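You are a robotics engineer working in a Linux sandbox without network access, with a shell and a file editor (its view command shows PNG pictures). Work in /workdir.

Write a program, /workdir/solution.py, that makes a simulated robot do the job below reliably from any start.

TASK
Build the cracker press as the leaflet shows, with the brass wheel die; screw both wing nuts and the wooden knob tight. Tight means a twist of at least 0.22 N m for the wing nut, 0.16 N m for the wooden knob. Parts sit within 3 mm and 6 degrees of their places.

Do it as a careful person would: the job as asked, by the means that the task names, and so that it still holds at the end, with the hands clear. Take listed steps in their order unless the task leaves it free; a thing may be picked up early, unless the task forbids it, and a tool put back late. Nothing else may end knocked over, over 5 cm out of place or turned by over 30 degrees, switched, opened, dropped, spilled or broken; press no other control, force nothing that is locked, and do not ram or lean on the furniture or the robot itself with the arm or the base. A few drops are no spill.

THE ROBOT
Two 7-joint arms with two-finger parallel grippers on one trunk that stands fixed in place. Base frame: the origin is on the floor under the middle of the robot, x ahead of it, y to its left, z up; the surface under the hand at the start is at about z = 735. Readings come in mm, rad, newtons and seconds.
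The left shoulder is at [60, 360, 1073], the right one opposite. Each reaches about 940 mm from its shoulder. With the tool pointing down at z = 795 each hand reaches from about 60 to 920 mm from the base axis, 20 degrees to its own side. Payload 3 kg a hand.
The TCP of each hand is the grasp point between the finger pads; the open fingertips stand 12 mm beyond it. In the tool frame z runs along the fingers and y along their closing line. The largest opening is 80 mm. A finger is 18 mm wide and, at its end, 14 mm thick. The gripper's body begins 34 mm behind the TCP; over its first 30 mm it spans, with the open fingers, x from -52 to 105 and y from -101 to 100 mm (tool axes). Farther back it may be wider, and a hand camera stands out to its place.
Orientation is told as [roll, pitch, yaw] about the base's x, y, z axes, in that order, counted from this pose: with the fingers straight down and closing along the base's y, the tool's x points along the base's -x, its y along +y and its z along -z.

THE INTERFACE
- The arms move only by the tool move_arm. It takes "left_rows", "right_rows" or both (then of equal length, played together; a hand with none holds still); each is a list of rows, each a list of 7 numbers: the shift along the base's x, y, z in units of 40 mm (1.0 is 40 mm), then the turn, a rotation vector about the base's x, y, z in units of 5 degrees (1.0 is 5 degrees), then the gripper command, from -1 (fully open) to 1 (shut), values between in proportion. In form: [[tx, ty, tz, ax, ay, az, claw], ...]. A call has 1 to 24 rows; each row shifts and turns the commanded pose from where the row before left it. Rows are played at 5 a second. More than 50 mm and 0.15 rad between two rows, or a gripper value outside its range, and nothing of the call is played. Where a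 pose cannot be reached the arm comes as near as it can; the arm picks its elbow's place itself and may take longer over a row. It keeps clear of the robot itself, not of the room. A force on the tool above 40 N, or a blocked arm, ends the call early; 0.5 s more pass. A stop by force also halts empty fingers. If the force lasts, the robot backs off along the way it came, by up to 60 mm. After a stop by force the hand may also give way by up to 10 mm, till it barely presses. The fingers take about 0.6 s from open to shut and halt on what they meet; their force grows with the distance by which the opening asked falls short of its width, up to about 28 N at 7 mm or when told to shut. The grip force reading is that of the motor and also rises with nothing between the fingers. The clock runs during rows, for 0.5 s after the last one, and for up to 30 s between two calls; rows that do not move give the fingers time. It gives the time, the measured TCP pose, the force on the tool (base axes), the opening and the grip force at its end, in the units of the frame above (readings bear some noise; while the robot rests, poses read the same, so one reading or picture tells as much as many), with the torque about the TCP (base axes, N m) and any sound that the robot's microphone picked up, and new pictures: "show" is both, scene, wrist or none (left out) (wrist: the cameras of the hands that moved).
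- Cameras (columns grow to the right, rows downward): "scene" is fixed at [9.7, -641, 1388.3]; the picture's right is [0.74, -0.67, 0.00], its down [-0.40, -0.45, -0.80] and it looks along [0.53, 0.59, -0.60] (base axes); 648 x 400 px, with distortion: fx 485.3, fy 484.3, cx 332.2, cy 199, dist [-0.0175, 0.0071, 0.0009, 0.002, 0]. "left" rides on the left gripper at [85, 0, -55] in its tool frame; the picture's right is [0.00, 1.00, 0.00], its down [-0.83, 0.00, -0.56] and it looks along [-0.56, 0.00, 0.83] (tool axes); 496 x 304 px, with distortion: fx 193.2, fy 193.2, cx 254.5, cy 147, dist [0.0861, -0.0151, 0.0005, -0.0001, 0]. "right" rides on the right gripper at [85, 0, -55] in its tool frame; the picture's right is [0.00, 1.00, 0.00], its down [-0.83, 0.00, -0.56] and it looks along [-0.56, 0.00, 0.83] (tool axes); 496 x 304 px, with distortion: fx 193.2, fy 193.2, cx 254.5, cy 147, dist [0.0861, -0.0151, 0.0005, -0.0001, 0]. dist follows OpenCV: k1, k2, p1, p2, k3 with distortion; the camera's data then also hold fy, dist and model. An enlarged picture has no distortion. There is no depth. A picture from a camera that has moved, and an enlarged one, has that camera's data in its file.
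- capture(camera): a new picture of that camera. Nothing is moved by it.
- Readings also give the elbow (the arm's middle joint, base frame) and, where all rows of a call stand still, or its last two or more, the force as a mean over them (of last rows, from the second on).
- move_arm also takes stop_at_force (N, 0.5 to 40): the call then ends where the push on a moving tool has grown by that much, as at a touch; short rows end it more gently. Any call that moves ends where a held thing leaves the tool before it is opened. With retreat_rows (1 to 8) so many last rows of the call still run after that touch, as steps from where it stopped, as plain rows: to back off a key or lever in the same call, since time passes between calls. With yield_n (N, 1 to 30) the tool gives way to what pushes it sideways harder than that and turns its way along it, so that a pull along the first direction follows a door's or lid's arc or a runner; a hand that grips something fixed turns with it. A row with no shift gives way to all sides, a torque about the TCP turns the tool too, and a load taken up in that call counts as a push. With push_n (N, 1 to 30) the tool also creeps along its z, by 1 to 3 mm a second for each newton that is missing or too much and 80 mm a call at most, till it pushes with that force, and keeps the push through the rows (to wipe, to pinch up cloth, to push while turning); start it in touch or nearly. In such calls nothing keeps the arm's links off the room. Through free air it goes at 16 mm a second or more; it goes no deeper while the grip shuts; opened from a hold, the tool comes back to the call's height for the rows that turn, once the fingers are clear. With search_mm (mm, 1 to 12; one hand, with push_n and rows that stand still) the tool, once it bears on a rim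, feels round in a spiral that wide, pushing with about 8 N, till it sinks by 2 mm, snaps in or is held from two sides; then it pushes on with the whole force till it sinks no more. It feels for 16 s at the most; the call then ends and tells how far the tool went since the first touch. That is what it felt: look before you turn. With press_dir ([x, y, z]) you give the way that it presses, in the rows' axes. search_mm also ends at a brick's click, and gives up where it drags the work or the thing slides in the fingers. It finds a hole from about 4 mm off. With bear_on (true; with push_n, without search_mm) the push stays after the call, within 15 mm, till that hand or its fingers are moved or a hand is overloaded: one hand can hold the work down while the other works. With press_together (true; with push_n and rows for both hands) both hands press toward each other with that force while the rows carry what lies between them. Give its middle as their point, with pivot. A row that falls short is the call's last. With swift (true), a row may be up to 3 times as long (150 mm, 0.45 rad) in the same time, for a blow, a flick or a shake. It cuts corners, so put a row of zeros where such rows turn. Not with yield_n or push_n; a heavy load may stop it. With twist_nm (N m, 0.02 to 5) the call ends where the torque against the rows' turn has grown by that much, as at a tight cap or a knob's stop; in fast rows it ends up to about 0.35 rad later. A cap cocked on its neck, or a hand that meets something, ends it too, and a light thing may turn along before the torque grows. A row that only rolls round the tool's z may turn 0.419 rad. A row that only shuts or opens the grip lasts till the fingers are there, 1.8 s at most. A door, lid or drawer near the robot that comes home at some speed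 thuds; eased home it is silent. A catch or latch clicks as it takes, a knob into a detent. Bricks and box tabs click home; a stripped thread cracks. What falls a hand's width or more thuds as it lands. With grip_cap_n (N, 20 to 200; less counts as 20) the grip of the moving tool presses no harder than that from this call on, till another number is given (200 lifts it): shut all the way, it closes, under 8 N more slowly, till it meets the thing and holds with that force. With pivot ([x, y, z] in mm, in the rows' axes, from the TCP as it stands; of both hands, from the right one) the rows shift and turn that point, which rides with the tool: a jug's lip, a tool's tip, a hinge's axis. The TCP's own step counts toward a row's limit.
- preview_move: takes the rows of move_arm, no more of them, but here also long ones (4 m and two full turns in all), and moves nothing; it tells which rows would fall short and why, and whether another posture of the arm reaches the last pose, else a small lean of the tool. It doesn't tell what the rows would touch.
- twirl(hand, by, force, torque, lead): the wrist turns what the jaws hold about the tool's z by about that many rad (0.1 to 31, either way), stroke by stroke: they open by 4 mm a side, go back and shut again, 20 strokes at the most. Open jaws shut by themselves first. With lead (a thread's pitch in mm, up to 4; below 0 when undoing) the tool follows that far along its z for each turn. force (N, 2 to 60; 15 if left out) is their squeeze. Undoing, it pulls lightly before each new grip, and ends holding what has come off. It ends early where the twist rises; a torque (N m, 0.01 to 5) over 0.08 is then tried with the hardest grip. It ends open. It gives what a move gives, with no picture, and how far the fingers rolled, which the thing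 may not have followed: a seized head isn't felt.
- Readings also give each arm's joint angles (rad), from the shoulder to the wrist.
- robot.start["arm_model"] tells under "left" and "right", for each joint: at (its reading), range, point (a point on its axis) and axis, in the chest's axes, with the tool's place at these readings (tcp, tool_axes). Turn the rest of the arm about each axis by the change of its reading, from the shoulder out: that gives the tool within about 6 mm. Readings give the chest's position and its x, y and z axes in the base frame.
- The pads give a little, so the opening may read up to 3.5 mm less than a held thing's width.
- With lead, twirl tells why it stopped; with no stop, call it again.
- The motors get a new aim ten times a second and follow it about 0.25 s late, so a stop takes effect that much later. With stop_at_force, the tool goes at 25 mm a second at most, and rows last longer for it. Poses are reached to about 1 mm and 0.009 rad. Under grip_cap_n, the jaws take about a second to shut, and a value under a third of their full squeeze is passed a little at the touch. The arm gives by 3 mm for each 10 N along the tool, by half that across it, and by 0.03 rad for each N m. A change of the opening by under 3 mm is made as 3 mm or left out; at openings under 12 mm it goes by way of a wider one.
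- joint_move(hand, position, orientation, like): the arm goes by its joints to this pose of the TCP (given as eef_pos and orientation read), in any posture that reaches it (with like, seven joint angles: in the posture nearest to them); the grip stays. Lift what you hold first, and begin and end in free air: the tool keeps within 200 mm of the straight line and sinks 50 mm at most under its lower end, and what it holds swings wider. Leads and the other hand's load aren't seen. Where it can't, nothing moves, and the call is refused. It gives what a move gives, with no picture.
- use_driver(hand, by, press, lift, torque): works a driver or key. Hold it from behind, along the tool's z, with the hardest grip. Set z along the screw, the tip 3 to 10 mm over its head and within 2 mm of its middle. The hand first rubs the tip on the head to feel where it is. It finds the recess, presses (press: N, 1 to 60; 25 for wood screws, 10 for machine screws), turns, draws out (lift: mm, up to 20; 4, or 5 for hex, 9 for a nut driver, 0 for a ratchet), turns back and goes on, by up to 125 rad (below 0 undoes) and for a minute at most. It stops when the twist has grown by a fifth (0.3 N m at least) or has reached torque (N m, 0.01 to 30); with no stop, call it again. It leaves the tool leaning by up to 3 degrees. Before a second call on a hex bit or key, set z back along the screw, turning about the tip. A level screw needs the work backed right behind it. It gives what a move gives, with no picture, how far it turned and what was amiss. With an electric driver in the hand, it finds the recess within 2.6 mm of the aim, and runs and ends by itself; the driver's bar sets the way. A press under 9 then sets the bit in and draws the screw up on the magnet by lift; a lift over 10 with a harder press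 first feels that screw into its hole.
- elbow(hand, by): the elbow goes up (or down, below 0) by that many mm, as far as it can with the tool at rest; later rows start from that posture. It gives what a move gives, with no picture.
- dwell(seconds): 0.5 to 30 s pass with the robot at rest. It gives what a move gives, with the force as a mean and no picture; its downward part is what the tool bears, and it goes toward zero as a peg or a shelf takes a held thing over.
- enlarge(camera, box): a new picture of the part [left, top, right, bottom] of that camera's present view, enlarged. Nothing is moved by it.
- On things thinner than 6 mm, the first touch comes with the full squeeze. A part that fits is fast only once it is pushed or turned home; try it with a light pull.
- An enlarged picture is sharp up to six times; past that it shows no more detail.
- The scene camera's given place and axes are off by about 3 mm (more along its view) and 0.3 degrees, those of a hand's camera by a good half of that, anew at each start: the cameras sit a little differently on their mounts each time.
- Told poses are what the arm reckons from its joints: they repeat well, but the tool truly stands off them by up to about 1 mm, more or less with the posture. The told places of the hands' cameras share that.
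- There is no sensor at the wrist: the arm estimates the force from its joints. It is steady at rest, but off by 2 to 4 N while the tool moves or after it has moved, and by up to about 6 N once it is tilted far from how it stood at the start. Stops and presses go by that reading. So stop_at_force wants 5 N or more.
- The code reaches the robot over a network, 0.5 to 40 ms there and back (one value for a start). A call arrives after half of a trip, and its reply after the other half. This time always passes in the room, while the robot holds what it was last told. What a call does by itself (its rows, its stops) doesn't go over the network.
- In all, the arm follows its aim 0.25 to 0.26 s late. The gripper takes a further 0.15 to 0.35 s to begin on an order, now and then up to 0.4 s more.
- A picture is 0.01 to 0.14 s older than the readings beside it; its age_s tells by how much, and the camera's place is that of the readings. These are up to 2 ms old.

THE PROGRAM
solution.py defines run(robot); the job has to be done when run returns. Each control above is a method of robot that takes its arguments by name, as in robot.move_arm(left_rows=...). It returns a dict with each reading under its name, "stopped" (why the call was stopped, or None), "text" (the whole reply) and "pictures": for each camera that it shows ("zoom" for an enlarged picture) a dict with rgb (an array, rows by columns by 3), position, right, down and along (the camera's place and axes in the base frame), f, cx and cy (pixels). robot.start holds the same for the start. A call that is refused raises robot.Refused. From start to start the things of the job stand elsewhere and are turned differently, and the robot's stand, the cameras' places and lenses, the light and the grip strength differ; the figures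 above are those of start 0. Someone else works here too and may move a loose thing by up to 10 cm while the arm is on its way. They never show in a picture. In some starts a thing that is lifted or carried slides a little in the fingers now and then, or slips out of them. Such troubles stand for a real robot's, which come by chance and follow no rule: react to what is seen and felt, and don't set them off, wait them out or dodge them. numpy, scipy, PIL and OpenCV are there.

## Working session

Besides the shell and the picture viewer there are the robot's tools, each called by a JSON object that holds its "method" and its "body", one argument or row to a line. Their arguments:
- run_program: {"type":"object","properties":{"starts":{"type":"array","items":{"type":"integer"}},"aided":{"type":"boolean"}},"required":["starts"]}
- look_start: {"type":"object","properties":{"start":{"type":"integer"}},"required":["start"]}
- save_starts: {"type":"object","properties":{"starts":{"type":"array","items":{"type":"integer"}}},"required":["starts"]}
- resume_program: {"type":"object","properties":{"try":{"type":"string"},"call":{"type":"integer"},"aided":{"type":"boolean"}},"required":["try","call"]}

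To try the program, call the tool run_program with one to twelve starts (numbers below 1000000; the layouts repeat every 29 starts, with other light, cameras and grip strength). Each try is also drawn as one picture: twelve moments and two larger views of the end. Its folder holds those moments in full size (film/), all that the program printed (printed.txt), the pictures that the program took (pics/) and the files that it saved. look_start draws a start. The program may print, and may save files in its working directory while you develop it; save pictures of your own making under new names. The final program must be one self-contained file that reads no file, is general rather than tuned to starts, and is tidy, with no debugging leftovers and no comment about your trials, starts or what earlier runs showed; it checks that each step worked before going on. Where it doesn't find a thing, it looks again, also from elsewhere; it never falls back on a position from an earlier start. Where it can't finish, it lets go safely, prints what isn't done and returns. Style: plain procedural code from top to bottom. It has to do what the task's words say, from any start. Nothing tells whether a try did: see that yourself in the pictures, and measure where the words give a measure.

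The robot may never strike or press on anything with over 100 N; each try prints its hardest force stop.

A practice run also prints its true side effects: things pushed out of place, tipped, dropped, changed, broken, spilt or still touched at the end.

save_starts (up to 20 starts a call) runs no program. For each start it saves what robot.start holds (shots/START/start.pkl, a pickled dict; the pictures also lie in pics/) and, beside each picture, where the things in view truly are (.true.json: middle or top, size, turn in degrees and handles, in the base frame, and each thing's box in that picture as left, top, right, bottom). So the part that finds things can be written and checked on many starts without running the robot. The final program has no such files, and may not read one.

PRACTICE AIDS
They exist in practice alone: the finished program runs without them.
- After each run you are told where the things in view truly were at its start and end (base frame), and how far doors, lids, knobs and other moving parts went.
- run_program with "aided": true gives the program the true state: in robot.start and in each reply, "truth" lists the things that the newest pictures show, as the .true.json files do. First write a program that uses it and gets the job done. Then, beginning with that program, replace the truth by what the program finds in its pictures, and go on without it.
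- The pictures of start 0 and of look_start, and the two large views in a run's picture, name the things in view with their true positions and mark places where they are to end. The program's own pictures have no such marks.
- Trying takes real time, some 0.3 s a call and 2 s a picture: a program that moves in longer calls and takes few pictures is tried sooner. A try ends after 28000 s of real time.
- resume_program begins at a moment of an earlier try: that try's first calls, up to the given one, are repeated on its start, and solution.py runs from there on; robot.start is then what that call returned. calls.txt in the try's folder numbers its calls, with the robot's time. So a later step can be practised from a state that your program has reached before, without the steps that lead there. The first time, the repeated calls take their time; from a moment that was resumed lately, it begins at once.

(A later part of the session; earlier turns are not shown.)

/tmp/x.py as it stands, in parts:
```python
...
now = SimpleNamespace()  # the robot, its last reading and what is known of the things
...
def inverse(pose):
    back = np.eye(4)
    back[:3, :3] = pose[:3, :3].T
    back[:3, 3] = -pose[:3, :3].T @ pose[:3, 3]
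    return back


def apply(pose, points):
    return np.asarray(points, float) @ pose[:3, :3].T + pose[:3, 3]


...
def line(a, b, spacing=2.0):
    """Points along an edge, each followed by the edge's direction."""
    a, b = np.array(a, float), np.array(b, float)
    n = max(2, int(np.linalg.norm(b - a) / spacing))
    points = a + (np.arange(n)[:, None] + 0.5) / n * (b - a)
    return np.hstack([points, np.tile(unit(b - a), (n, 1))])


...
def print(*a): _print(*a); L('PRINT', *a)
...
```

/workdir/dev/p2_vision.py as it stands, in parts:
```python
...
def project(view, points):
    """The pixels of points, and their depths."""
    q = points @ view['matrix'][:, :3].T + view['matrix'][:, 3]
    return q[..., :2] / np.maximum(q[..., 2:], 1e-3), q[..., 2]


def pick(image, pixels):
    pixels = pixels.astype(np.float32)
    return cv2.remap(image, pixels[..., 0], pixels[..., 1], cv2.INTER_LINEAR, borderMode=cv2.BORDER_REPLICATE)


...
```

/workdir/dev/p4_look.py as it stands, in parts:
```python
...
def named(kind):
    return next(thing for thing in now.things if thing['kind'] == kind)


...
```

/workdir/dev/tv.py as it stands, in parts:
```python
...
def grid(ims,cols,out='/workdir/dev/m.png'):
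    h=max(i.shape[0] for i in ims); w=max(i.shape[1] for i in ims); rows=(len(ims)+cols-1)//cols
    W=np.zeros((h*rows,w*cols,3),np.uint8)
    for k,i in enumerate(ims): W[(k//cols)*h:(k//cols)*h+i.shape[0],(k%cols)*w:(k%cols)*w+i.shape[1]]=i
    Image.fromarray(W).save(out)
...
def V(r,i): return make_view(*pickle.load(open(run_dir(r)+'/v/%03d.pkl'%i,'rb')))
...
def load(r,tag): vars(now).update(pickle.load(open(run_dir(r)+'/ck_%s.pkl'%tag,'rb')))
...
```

View /workdir/dev/m.png

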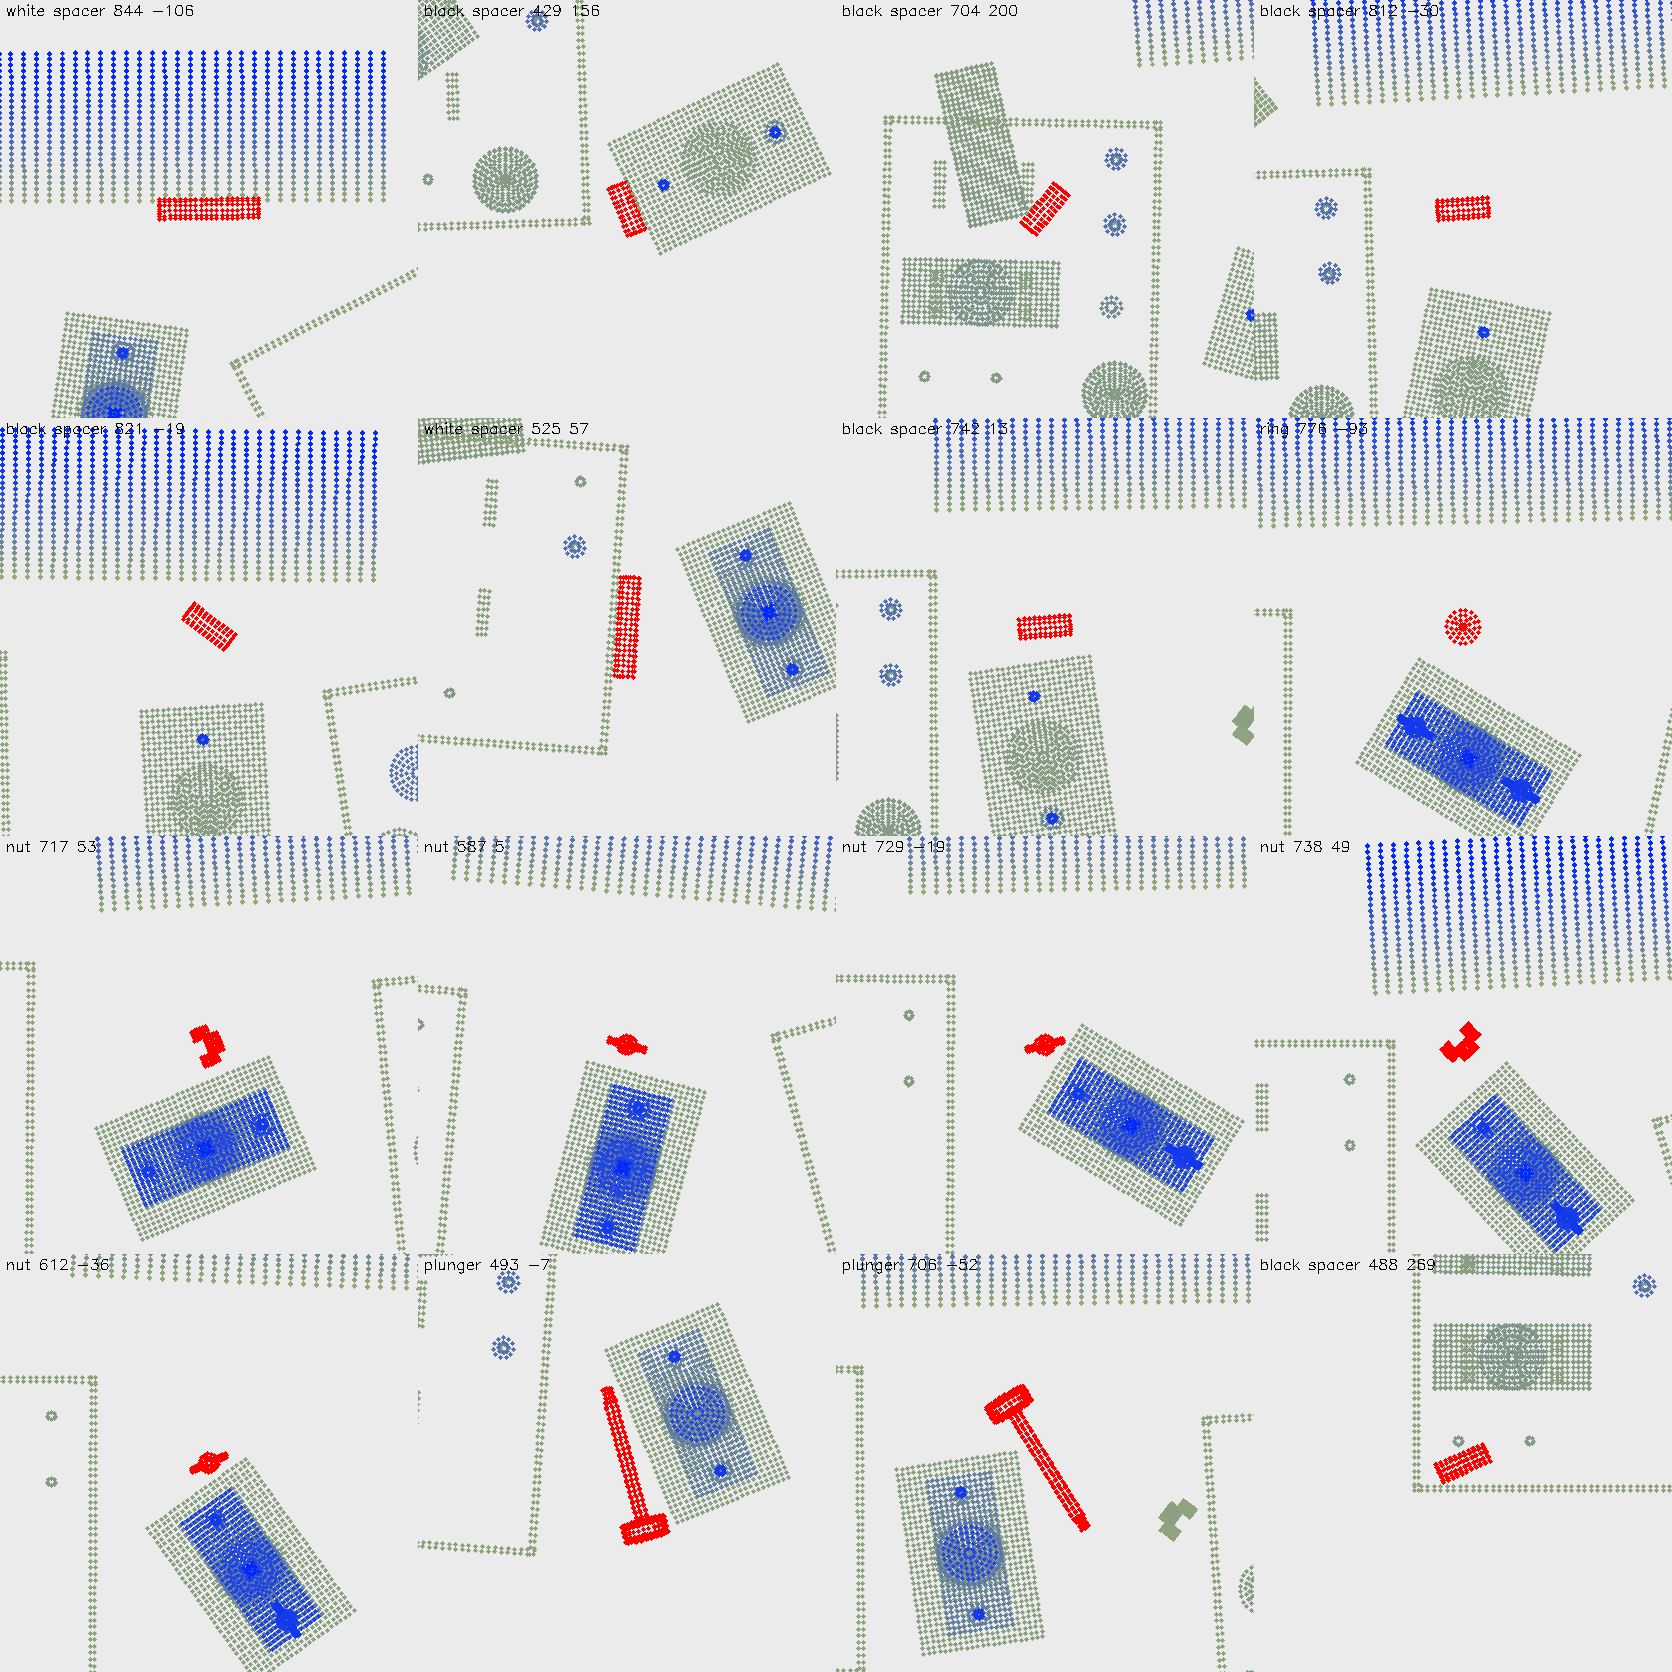

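```bash
cd /workdir/dev && cat drops.py | head -30; cat > t.py <<'E'
from tv import *
import re
for fn in sorted(glob.glob('/workdir/runs/03[2-7]*/log.txt')+glob.glob('/workdir/runs/042*/log.txt')):
    r=fn.split('/')[-2]; ls=open(fn).read().split('\n')
    try: load(r,'base')
    except: continue
    base=named('base')['pose']
    for i,l in enumerate(ls):
        if 'PRINT' in l and 'slipped' in l:
            at=[m for m in ls[:i] if ' mv ' in m][-1]; at=re.search(r'\((\S+) (\S+) (\S+)',at).groups()
            best=None; acts=[]
            for m in ls[i+1:]:
                if 'checkpoint' in m or ('PRINT' in m and 'slipped' in m): break
                g=re.search(r"find_anyhow -> \('\((\S+) (\S+) (\S+) h(\S+) t(\S+)\)', \(?(?:np.float64\()?([\d.]+)",m)
                if g and not acts and (best is None or float(g.group(6))>best[5]): best=list(map(float,g.groups()))
                if 'plan_shift' in m or 'plan_shove' in m: acts.append(m.split()[2][5:8]+('-' if 'None' in m else '+'))
            if best: print(r,l.split('PRINT ')[1].split(':')[0],'at',*at,'->',np.round(best[:3]),'t%d'%best[4],'rel',apply(inverse(base),best[:3])[:2].round(),'dx %d'%(best[0]-base[0,3]),' '.join(acts[:6]))
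E
python3 t.py
```

```text
# practice only: opens the fingers at a random moment of a carry, to try the recovery
DROP = SimpleNamespace(p=0.6, fuse=None, done=set(), rng=np.random.default_rng(int(os.getcwd().split('start')[-1].split('_')[0]) + 1000))
_lift_off = lift_off
def lift_off(hand):
    key = (parts_built(), now.held[hand]['kind']); DROP.fuse = None
    if key not in DROP.done:
        DROP.done.add(key)
        if DROP.rng.random() < (0.15 if key[0] < 7 else 0.45 if key[0] < 10 else 0.9): DROP.fuse = 2 + int(DROP.rng.exponential(20))
    _lift_off(hand)
_play = play
def play(hand, poses, **options):
    if hand not in now.held: DROP.fuse = None if not now.held else DROP.fuse
    if hand in now.held and DROP.fuse is not None and 'push_n' not in options:
        if DROP.fuse < len(poses):
            k, DROP.fuse, thing = DROP.fuse, None, now.held[hand]
            poses = (poses + poses[-1:] * 4)[:k + 4]
            if k > 20: _play(hand, poses[:k - 4]); poses, k = poses[k - 4:], 4
            rows = rows_through(hand, poses)
            for row in rows[k:]: row[6] = claw_for(thing['width'] + 9)
            L('TEST DROP', thing['kind'], T(poses[k]))
            now.reading = now.robot.move_arm(**{hand + '_rows': rows}); now.aim[hand] = tcp(hand)
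            return _play(hand, [now.aim[hand]])
        DROP.fuse -= len(poses)
    return _play(hand, poses, **options)
032_start45 white spacer at 530.1 -3.4 1018.0 -> [530.  -3. 807.] t0 rel [-56.  -1.] dx 54 
032_start45 white spacer at 482.6 76.8 1060.3 -> [540. 125. 744.] t88 rel [ -33. -127.] dx 63 shi+ shi+ shi+ shi+
032_start45 top plate at 498.3 94.6 993.9 -> [528. 142. 739.] t5 rel [ -18. -141.] dx 52 shi+
032_start45 nut at 424.6 -236.8 918.4 -> [ 400. -303.  741.] t0 rel [ -5. 322.] dx -75 
032_start45 nut at 399.1 -109.3 841.0 -> [ 406. -113.  743.] t90 rel [ 37. 136.] dx -69 shi+
032_start45 ring at 466.8 41.0 996.6 -> [508. 133. 749.] t87 rel [  -1. -127.] dx 32 shi+ shi+ sho+ shi- sho+ shi+
032_start45 knob at 551.0 -304.9 932.2 -> [ 566. -374.  741.] t0 rel [-184.  350.] dx 90 
032_start46 black spacer at 524.1 -77.6 989.4 -> [531. -72. 753.] t0 rel [-67. -28.] dx -37 
032_start46 white spacer at 605.3 -9.8 1059.9 -> [ 675. -102.  743.] t77 rel [  30. -138.] dx 106 shi+ shi+ shi+ shi+ shi+
032_start46 top plate at 705.4 313.5 790.3 -> [704. 312. 742.] t5 rel [302. 176.] dx 136 
032_start46 nut at 435.9 -245.9 865.4 -> [ 443. -251.  749.] t89 rel [-244. -118.] dx -125 shi+
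032_start46 nut at 410.7 -64.0 924.6 -> [414. -62. 743.] t89 rel [-155.   50.] dx -154 shi+
032_start46 nut at 407.9 -71.5 918.4 -> [ 432. -167.  749.] t90 rel [-203.  -44.] dx -136 shi+ shi+
032_start46 ring at 603.2 -2.4 995.6 -> [ 593. -107.  735.] t0 rel [-38. -92.] dx 24 
032_start46 knob at 519.1 -223.4 933.2 -> [ 591. -284.  750.] t61 rel [-146. -233.] dx 22 shi+
032_start47 plunger at 666.0 -283.8 1016.8 -> [ 667. -390.  741.] t0 rel [ -15. -407.] dx 42 
032_start47 white spacer at 681.8 23.6 990.6 -> [682.  23. 807.] t0 rel [57. -0.] dx 56 
032_start47 top plate at 622.6 33.2 989.9 -> [636. -70. 732.] t1 rel [ -1. -86.] dx 11 shi- sho- shi- sho+ shi+
032_start47 nut at 567.8 42.6 984.9 -> [510.   7. 744.] t90 rel [-115.    8.] dx -114 shi+
032_start47 ring at 643.7 34.5 992.0 -> [624.  15. 939.] t0 rel [-1. -0.] dx 0 
032_start48 die at 629.3 -234.1 794.3 -> [ 630. -234.  744.] t0 rel [-272.  105.] dx 6 
032_start48 barrel at 665.4 31.5 1016.5 -> [694. -46. 759.] t89 rel [-123.  -27.] dx 71 shi- sho- shi+ shi+
032_start48 plunger at 673.7 -53.7 1057.9 -> [ 689. -148.  741.] t0 rel [-214.   17.] dx 65 
032_start48 top plate at 635.2 60.7 994.4 -> [724. 101. 733.] t1 rel [   2. -110.] dx 101 shi- sho- shi- sho- shi- sho-
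033_start30 nut at 466.0 -341.9 786.8 -> [ 486. -353.  750.] t90 rel [-186. -213.] dx -30 shi+
033_start76 holder at 634.5 276.1 798.2 -> [635. 276. 747.] t0 rel [ 49. 256.] dx 10 
033_start76 ring at 553.9 -403.1 850.9 -> [ 561. -403.  741.] t0 rel [-125. -405.] dx -64 
034_start33 holder at 666.7 44.6 974.9 -> [ 639. -472.  742.] t10 rel [-96. 534.] dx -1 
034_start34 die at 559.2 80.1 959.3 -> [608. -92. 735.] t0 rel [ -83. -174.] dx 21 
034_start34 top plate at 543.1 172.5 993.3 -> [535. 174. 739.] t4 rel [-4. 90.] dx -51 shi- sho- shi- sho- shi- sho-
034_start36 dish at 571.0 114.9 867.0 -> [572. 112. 741.] t0 rel [139. 206.] dx -105 
034_start36 holder at 653.6 231.7 796.3 -> [654. 234. 746.] t3 rel [285. 199.] dx -24 
034_start37 nut at 561.9 -109.0 956.6 -> [ 572. -190.  741.] t0 rel [-217.   57.] dx -105 
034_start37 ring at 732.2 -249.8 920.7 -> [ 735. -274.  741.] t0 rel [-261. -121.] dx 58 
034_start39 top plate at 567.3 56.2 993.8 -> [559.  56. 739.] t3 rel [-3. 89.] dx -63 shi- sho- shi- sho- shi- sho-
034_start75 nut at 430.3 -242.5 761.8 -> [ 430. -241.  741.] t0 rel [-250. -104.] dx -139 
037_start60 black spacer at 709.5 -50.6 917.7 -> [710. -50. 753.] t0 rel [-57.  -1.] dx 55 
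037_start60 plunger at 698.5 -132.2 1057.9 -> [ 715. -150.  779.] t99 rel [-86.  95.] dx 60 shi- sho+ shi+ shi+ shi+
037_start60 white spacer at 778.9 126.1 987.8 -> [778. 128. 741.] t0 rel [ -79. -190.] dx 122 
037_start60 knob at 688.5 -300.6 933.7 -> [ 695. -354.  741.] t0 rel [-116.  298.] dx 40 
037_start63 barrel at 648.1 -143.9 975.3 -> [ 670. -196.  741.] t0 rel [ -86. -294.] dx 83 
037_start63 plunger at 609.9 -1.9 1031.3 -> [611. -50. 735.] t0 rel [ -58. -139.] dx 24 
037_start66 nut at 633.5 67.1 982.7 -> [577.   8. 743.] t90 rel [-23.  98.] dx -100 shi+ shi+
037_start68 top plate at 624.4 -5.5 992.1 -> [ 735. -141.  736.] t1 rel [ -10. -175.] dx 112 shi+
037_start68 nut at 457.4 -237.1 880.8 -> [ 451. -238.  749.] t90 rel [-284.  -53.] dx -171 shi+ shi+ shi+
037_start68 nut at 498.1 -328.8 919.5 -> [ 512. -369.  741.] t0 rel [-328. -190.] dx -110 
042_start20 top plate at 773.5 320.7 925.3 -> [792. 353. 744.] t0 rel [  76. -317.] dx 137 
042_start21 nut at 661.9 -224.7 917.4 -> [ 668. -251.  749.] t89 rel [ -75. -243.] dx -6 shi+ shi+
042_start21 nut at 757.8 -254.7 761.2 -> [ 758. -254.  741.] t0 rel [  12. -271.] dx 83 
042_start21 nut at 764.3 -334.1 866.9 -> [ 774. -348.  749.] t89 rel [   2. -366.] dx 99 shi+
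042_start22 black spacer at 692.8 132.5 943.9 -> [742. 124. 742.] t82 rel [ -42. -189.] dx 177 
042_start22 black spacer at 540.1 60.2 987.5 -> [483.  80. 762.] t90 rel [74. 47.] dx -80 shi+
042_start24 holder at 668.1 158.2 802.6 -> [670. 158. 749.] t0 rel [273.  65.] dx 39 
042_start24 nut at 619.8 -497.2 925.3 -> [ 606. -511.  755.] t125 rel [-372. -121.] dx -23 shi+ shi+
042_start25 nut at 695.5 -247.4 922.5 -> [ 698. -281.  741.] t0 rel [-239.   34.] dx 39 
042_start26 black spacer at 503.4 238.2 917.6 -> [498. 248. 752.] t93 rel [ 268. -234.] dx -70 
```

```bash
cd /workdir/dev && cat > t.py <<'E'
from tv import *
ims=[]
for r in ('042_start26','042_start21','042_start22','042_start24'):
    load(r,'stock'); trays=[t['pose'][:2,3] for t in now.things if 'tray' in t['kind']]; x0=np.mean(trays,0)[0]
    x,y=np.meshgrid(np.arange(x0+350,x0-400,-2.),np.arange(600,-600,-2.),indexing='ij'); cells=np.stack([x,y,np.full_like(x,735)],-1).astype(np.float32)
    out=np.zeros(x.shape+(3,))
    for i in (3,2,1):
      v=V(r,i); px,d=project(v,cells); px=np.clip(px,-9,9999); ok=(pick(v['clear'],px)>0)&(d>20)
      out[ok]=pick(v['rgb'],px)[ok]
    im=np.clip(out*130,0,255).astype(np.uint8)
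    for dx in (-150,-200,-250,-300): cv2.line(im,(0,int((350-dx)/2)),(40,int((350-dx)/2)),(0,255,0)); cv2.putText(im,str(dx),(42,int((350-dx)/2)),0,.4,(0,255,0))
    ims.append(im); print(r,x0,named('base')['pose'][:2,3])
grid(ims,2)
E
python3 t.py; cat hook.py | head -60; cat r2.py
```

```text
042_start26 593.0208205124763 [ 568.03 -100.62]
042_start21 687.0967256688239 [689.4    3.01]
042_start22 590.0011307377831 [564.28  47.69]
042_start24 694.4573675471402 [ 667.86 -159.87]


# ================= development hook (not part of the final program)
import pickle, os, time, sys, traceback
np.set_printoptions(precision=1, suppress=True, linewidth=200)
DEV = SimpleNamespace(calls=0, truth={}, n=0, log=open('log.txt', 'w', buffering=1), t0=time.time())
NAMES={'press base':'base','steel drip dish':'dish','short black spacer':'black spacer','long white spacer':'white spacer','die holder':'holder','red top plate':'top plate','brass wheel die':'die','steel ribbon die':'spare die','press barrel':'barrel','plunger':'plunger','blue stop ring':'ring','wing nut':'nut','wooden knob':'knob','press parts tray':'left tray','press fittings tray':'right tray'}
import builtins
def L(*a): builtins.print('[%d %.0fs]' % (DEV.calls, now.reading.get('clock', 0)), *a, file=DEV.log)
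def P(p): return '(%.1f %.1f %.1f h%.1f t%.1f)' % (*p[:3, 3], heading(p), tilt(p))
def T(p): return '(%.1f %.1f %.1f y%.1f t%.1f)' % (*p[:3, 3], yaw_of(p), 180 - tilt(p))
class Proxy:
    def __init__(s, r): s.r = r; s.start = r.start; s.Refused = r.Refused
    def __getattr__(s, k):
        f = getattr(s.r, k)
        def g(**kw):
            r = f(**kw); DEV.calls += 1
            if r.get('truth'): DEV.truth = r['truth']
            if k not in ('capture', 'enlarge', 'preview_move'):
                h = kw.get('hand') or ('left' if 'left_rows' in kw else 'right'); old = now.reading; now.reading = r
                rows = kw.get(h + '_rows', [])
                L('  ', k if k != 'move_arm' else 'mv', h[0], len(rows), T(tcp(h)), 'w%.1f' % opening(h), 'F', np.array(r[h + '_ft_force']), 'Mz%.2f' % r[h + '_moment'][2], 'q7 %.0f' % np.degrees(r[h + '_joint angles'][6]), 'q%d,%d,%d' % tuple(np.degrees(r[h + '_joint angles'][:3])),
                  {a: b for a, b in kw.items() if 'rows' not in a and a != 'hand'} or '', 'STOP ' + r['stopped'].split(': ', 1)[-1][:70] if r['stopped'] else '', r.get('heard') or '')
                if k != 'move_arm' or 'search_mm' in kw or 'twist_nm' in kw and r['stopped']: L(r['text'].split('clock:')[0][:400].replace('\n', '|'))
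                now.reading = old
            return r
        return g
_make_view = make_view
def make_view(picture, camera, screen, wood):
    v = _make_view(picture, camera, screen, wood); DEV.n += 1; v['id'] = DEV.n
    os.makedirs('v', exist_ok=True); pickle.dump((picture, camera, screen, wood), open('v/%03d.pkl' % DEV.n, 'wb'))
    return v
_fit = fit; DEV.depth = 0; DEV.fits = []
def fit(model, pose, views, freedom, reach, others=(), axes=None, pivot=None):
    out, score = _fit(model, pose, views, freedom, reach, others, axes, pivot)
    kind = next((k for k, m in SHAPES.items() if m is model), 'fingers')
    if not DEV.depth:
        DEV.fits.append(dict(kind=kind, pose=pose, views=[v['id'] for v in views], freedom=freedom, reach=reach, others=list(others), axes=axes, pivot=pivot, out=out, score=score, call=DEV.calls))
        near_ = [t for t in DEV.truth if NAMES.get(t['name']) == kind]; tr = ''
        if near_:
            m = middle(kind, out); t = min(near_, key=lambda t: np.linalg.norm(m - t['centre'])); tr = 'err %s yaw %d tilt %d' % (m - t['centre'], t['yaw'], t['tilt'])
        d = out[:3, 3] - pose[:3, 3]
        L('fit#%d' % (len(DEV.fits) - 1), kind, [v['id'] for v in views], P(out), 'moved', d if axes is None else d @ axes[:3, :3], 's%.2f' % score, tr)
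    return out, score
_find = find
def find(kind, *a):
    DEV.depth += 1
    try: r = _find(kind, *a)
    finally: DEV.depth -= 1
    L('find', kind, None if r[0] is None else P(r[0]), 's%.2f' % r[1]); return r
def traced(name, show=lambda r: ''):
    f = globals()[name]
    def g(*a, **k):
        t = time.process_time(); r = f(*a, **k); L(name, *[x for x in a if isinstance(x, str)], '->', show(r), 'cpu %.1f' % (time.process_time() - t)); return r
    globals()[name] = g
def checkpoint(tag):
    state = {k: v for k, v in vars(now).items() if k not in ('robot', 'reading')}
    pickle.dump(state, open('ck_%s.pkl' % tag, 'wb')); pickle.dump(DEV.fits, open('fits.pkl', 'wb'))
    L('==== checkpoint', tag, 'real %.0f' % (time.time() - DEV.t0))
def restore(robot, path):
def run(robot):
    restore(robot, '/workdir/runs/034_start39/ck_fail.pkl')
    for t in now.things: t['vain'] = 0; t['misses'] = 0
    t = named('top plate'); t['lost'] = False
    print(install(STEPS[9]))
```

View /workdir/dev/m.png

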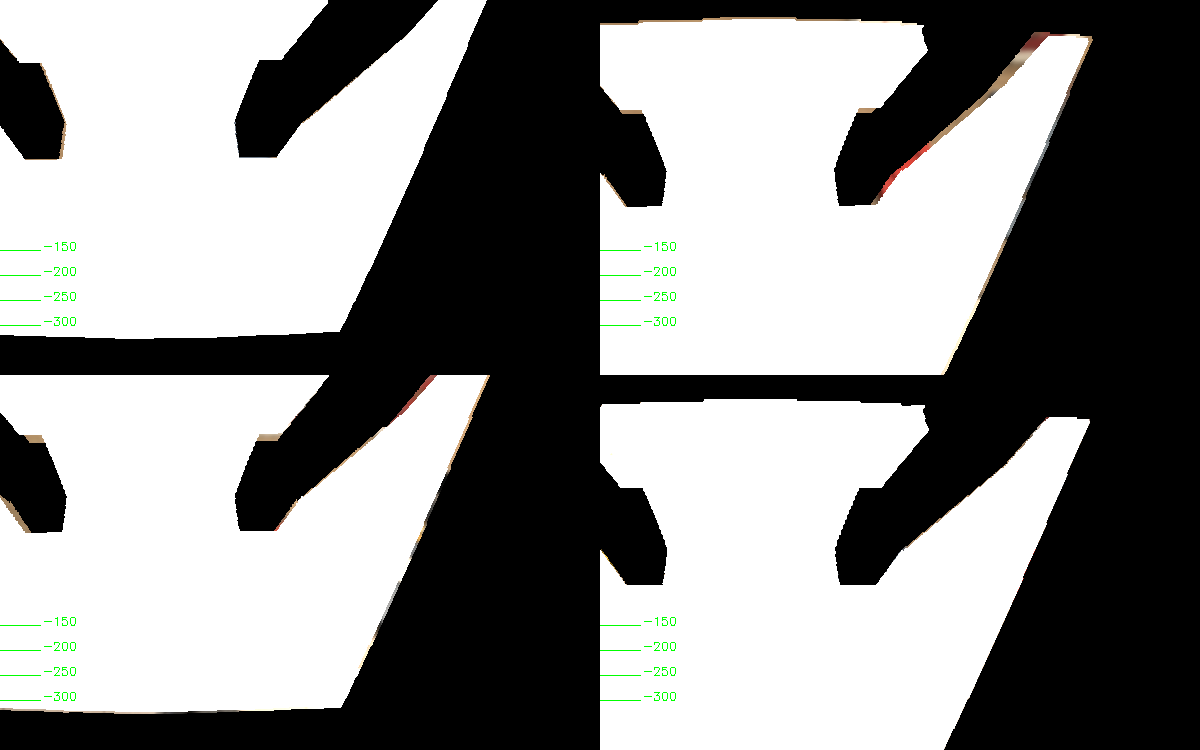

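```bash
cd /workdir/dev && sed -i 's/for i in (3,2,1):/for i in (8,7,6,3):/' t.py && python3 t.py
```

```text
042_start26 593.0208205124763 [ 568.03 -100.62]
042_start21 687.0967256688239 [689.4    3.01]
042_start22 590.0011307377831 [564.28  47.69]
042_start24 694.4573675471402 [ 667.86 -159.87]
```

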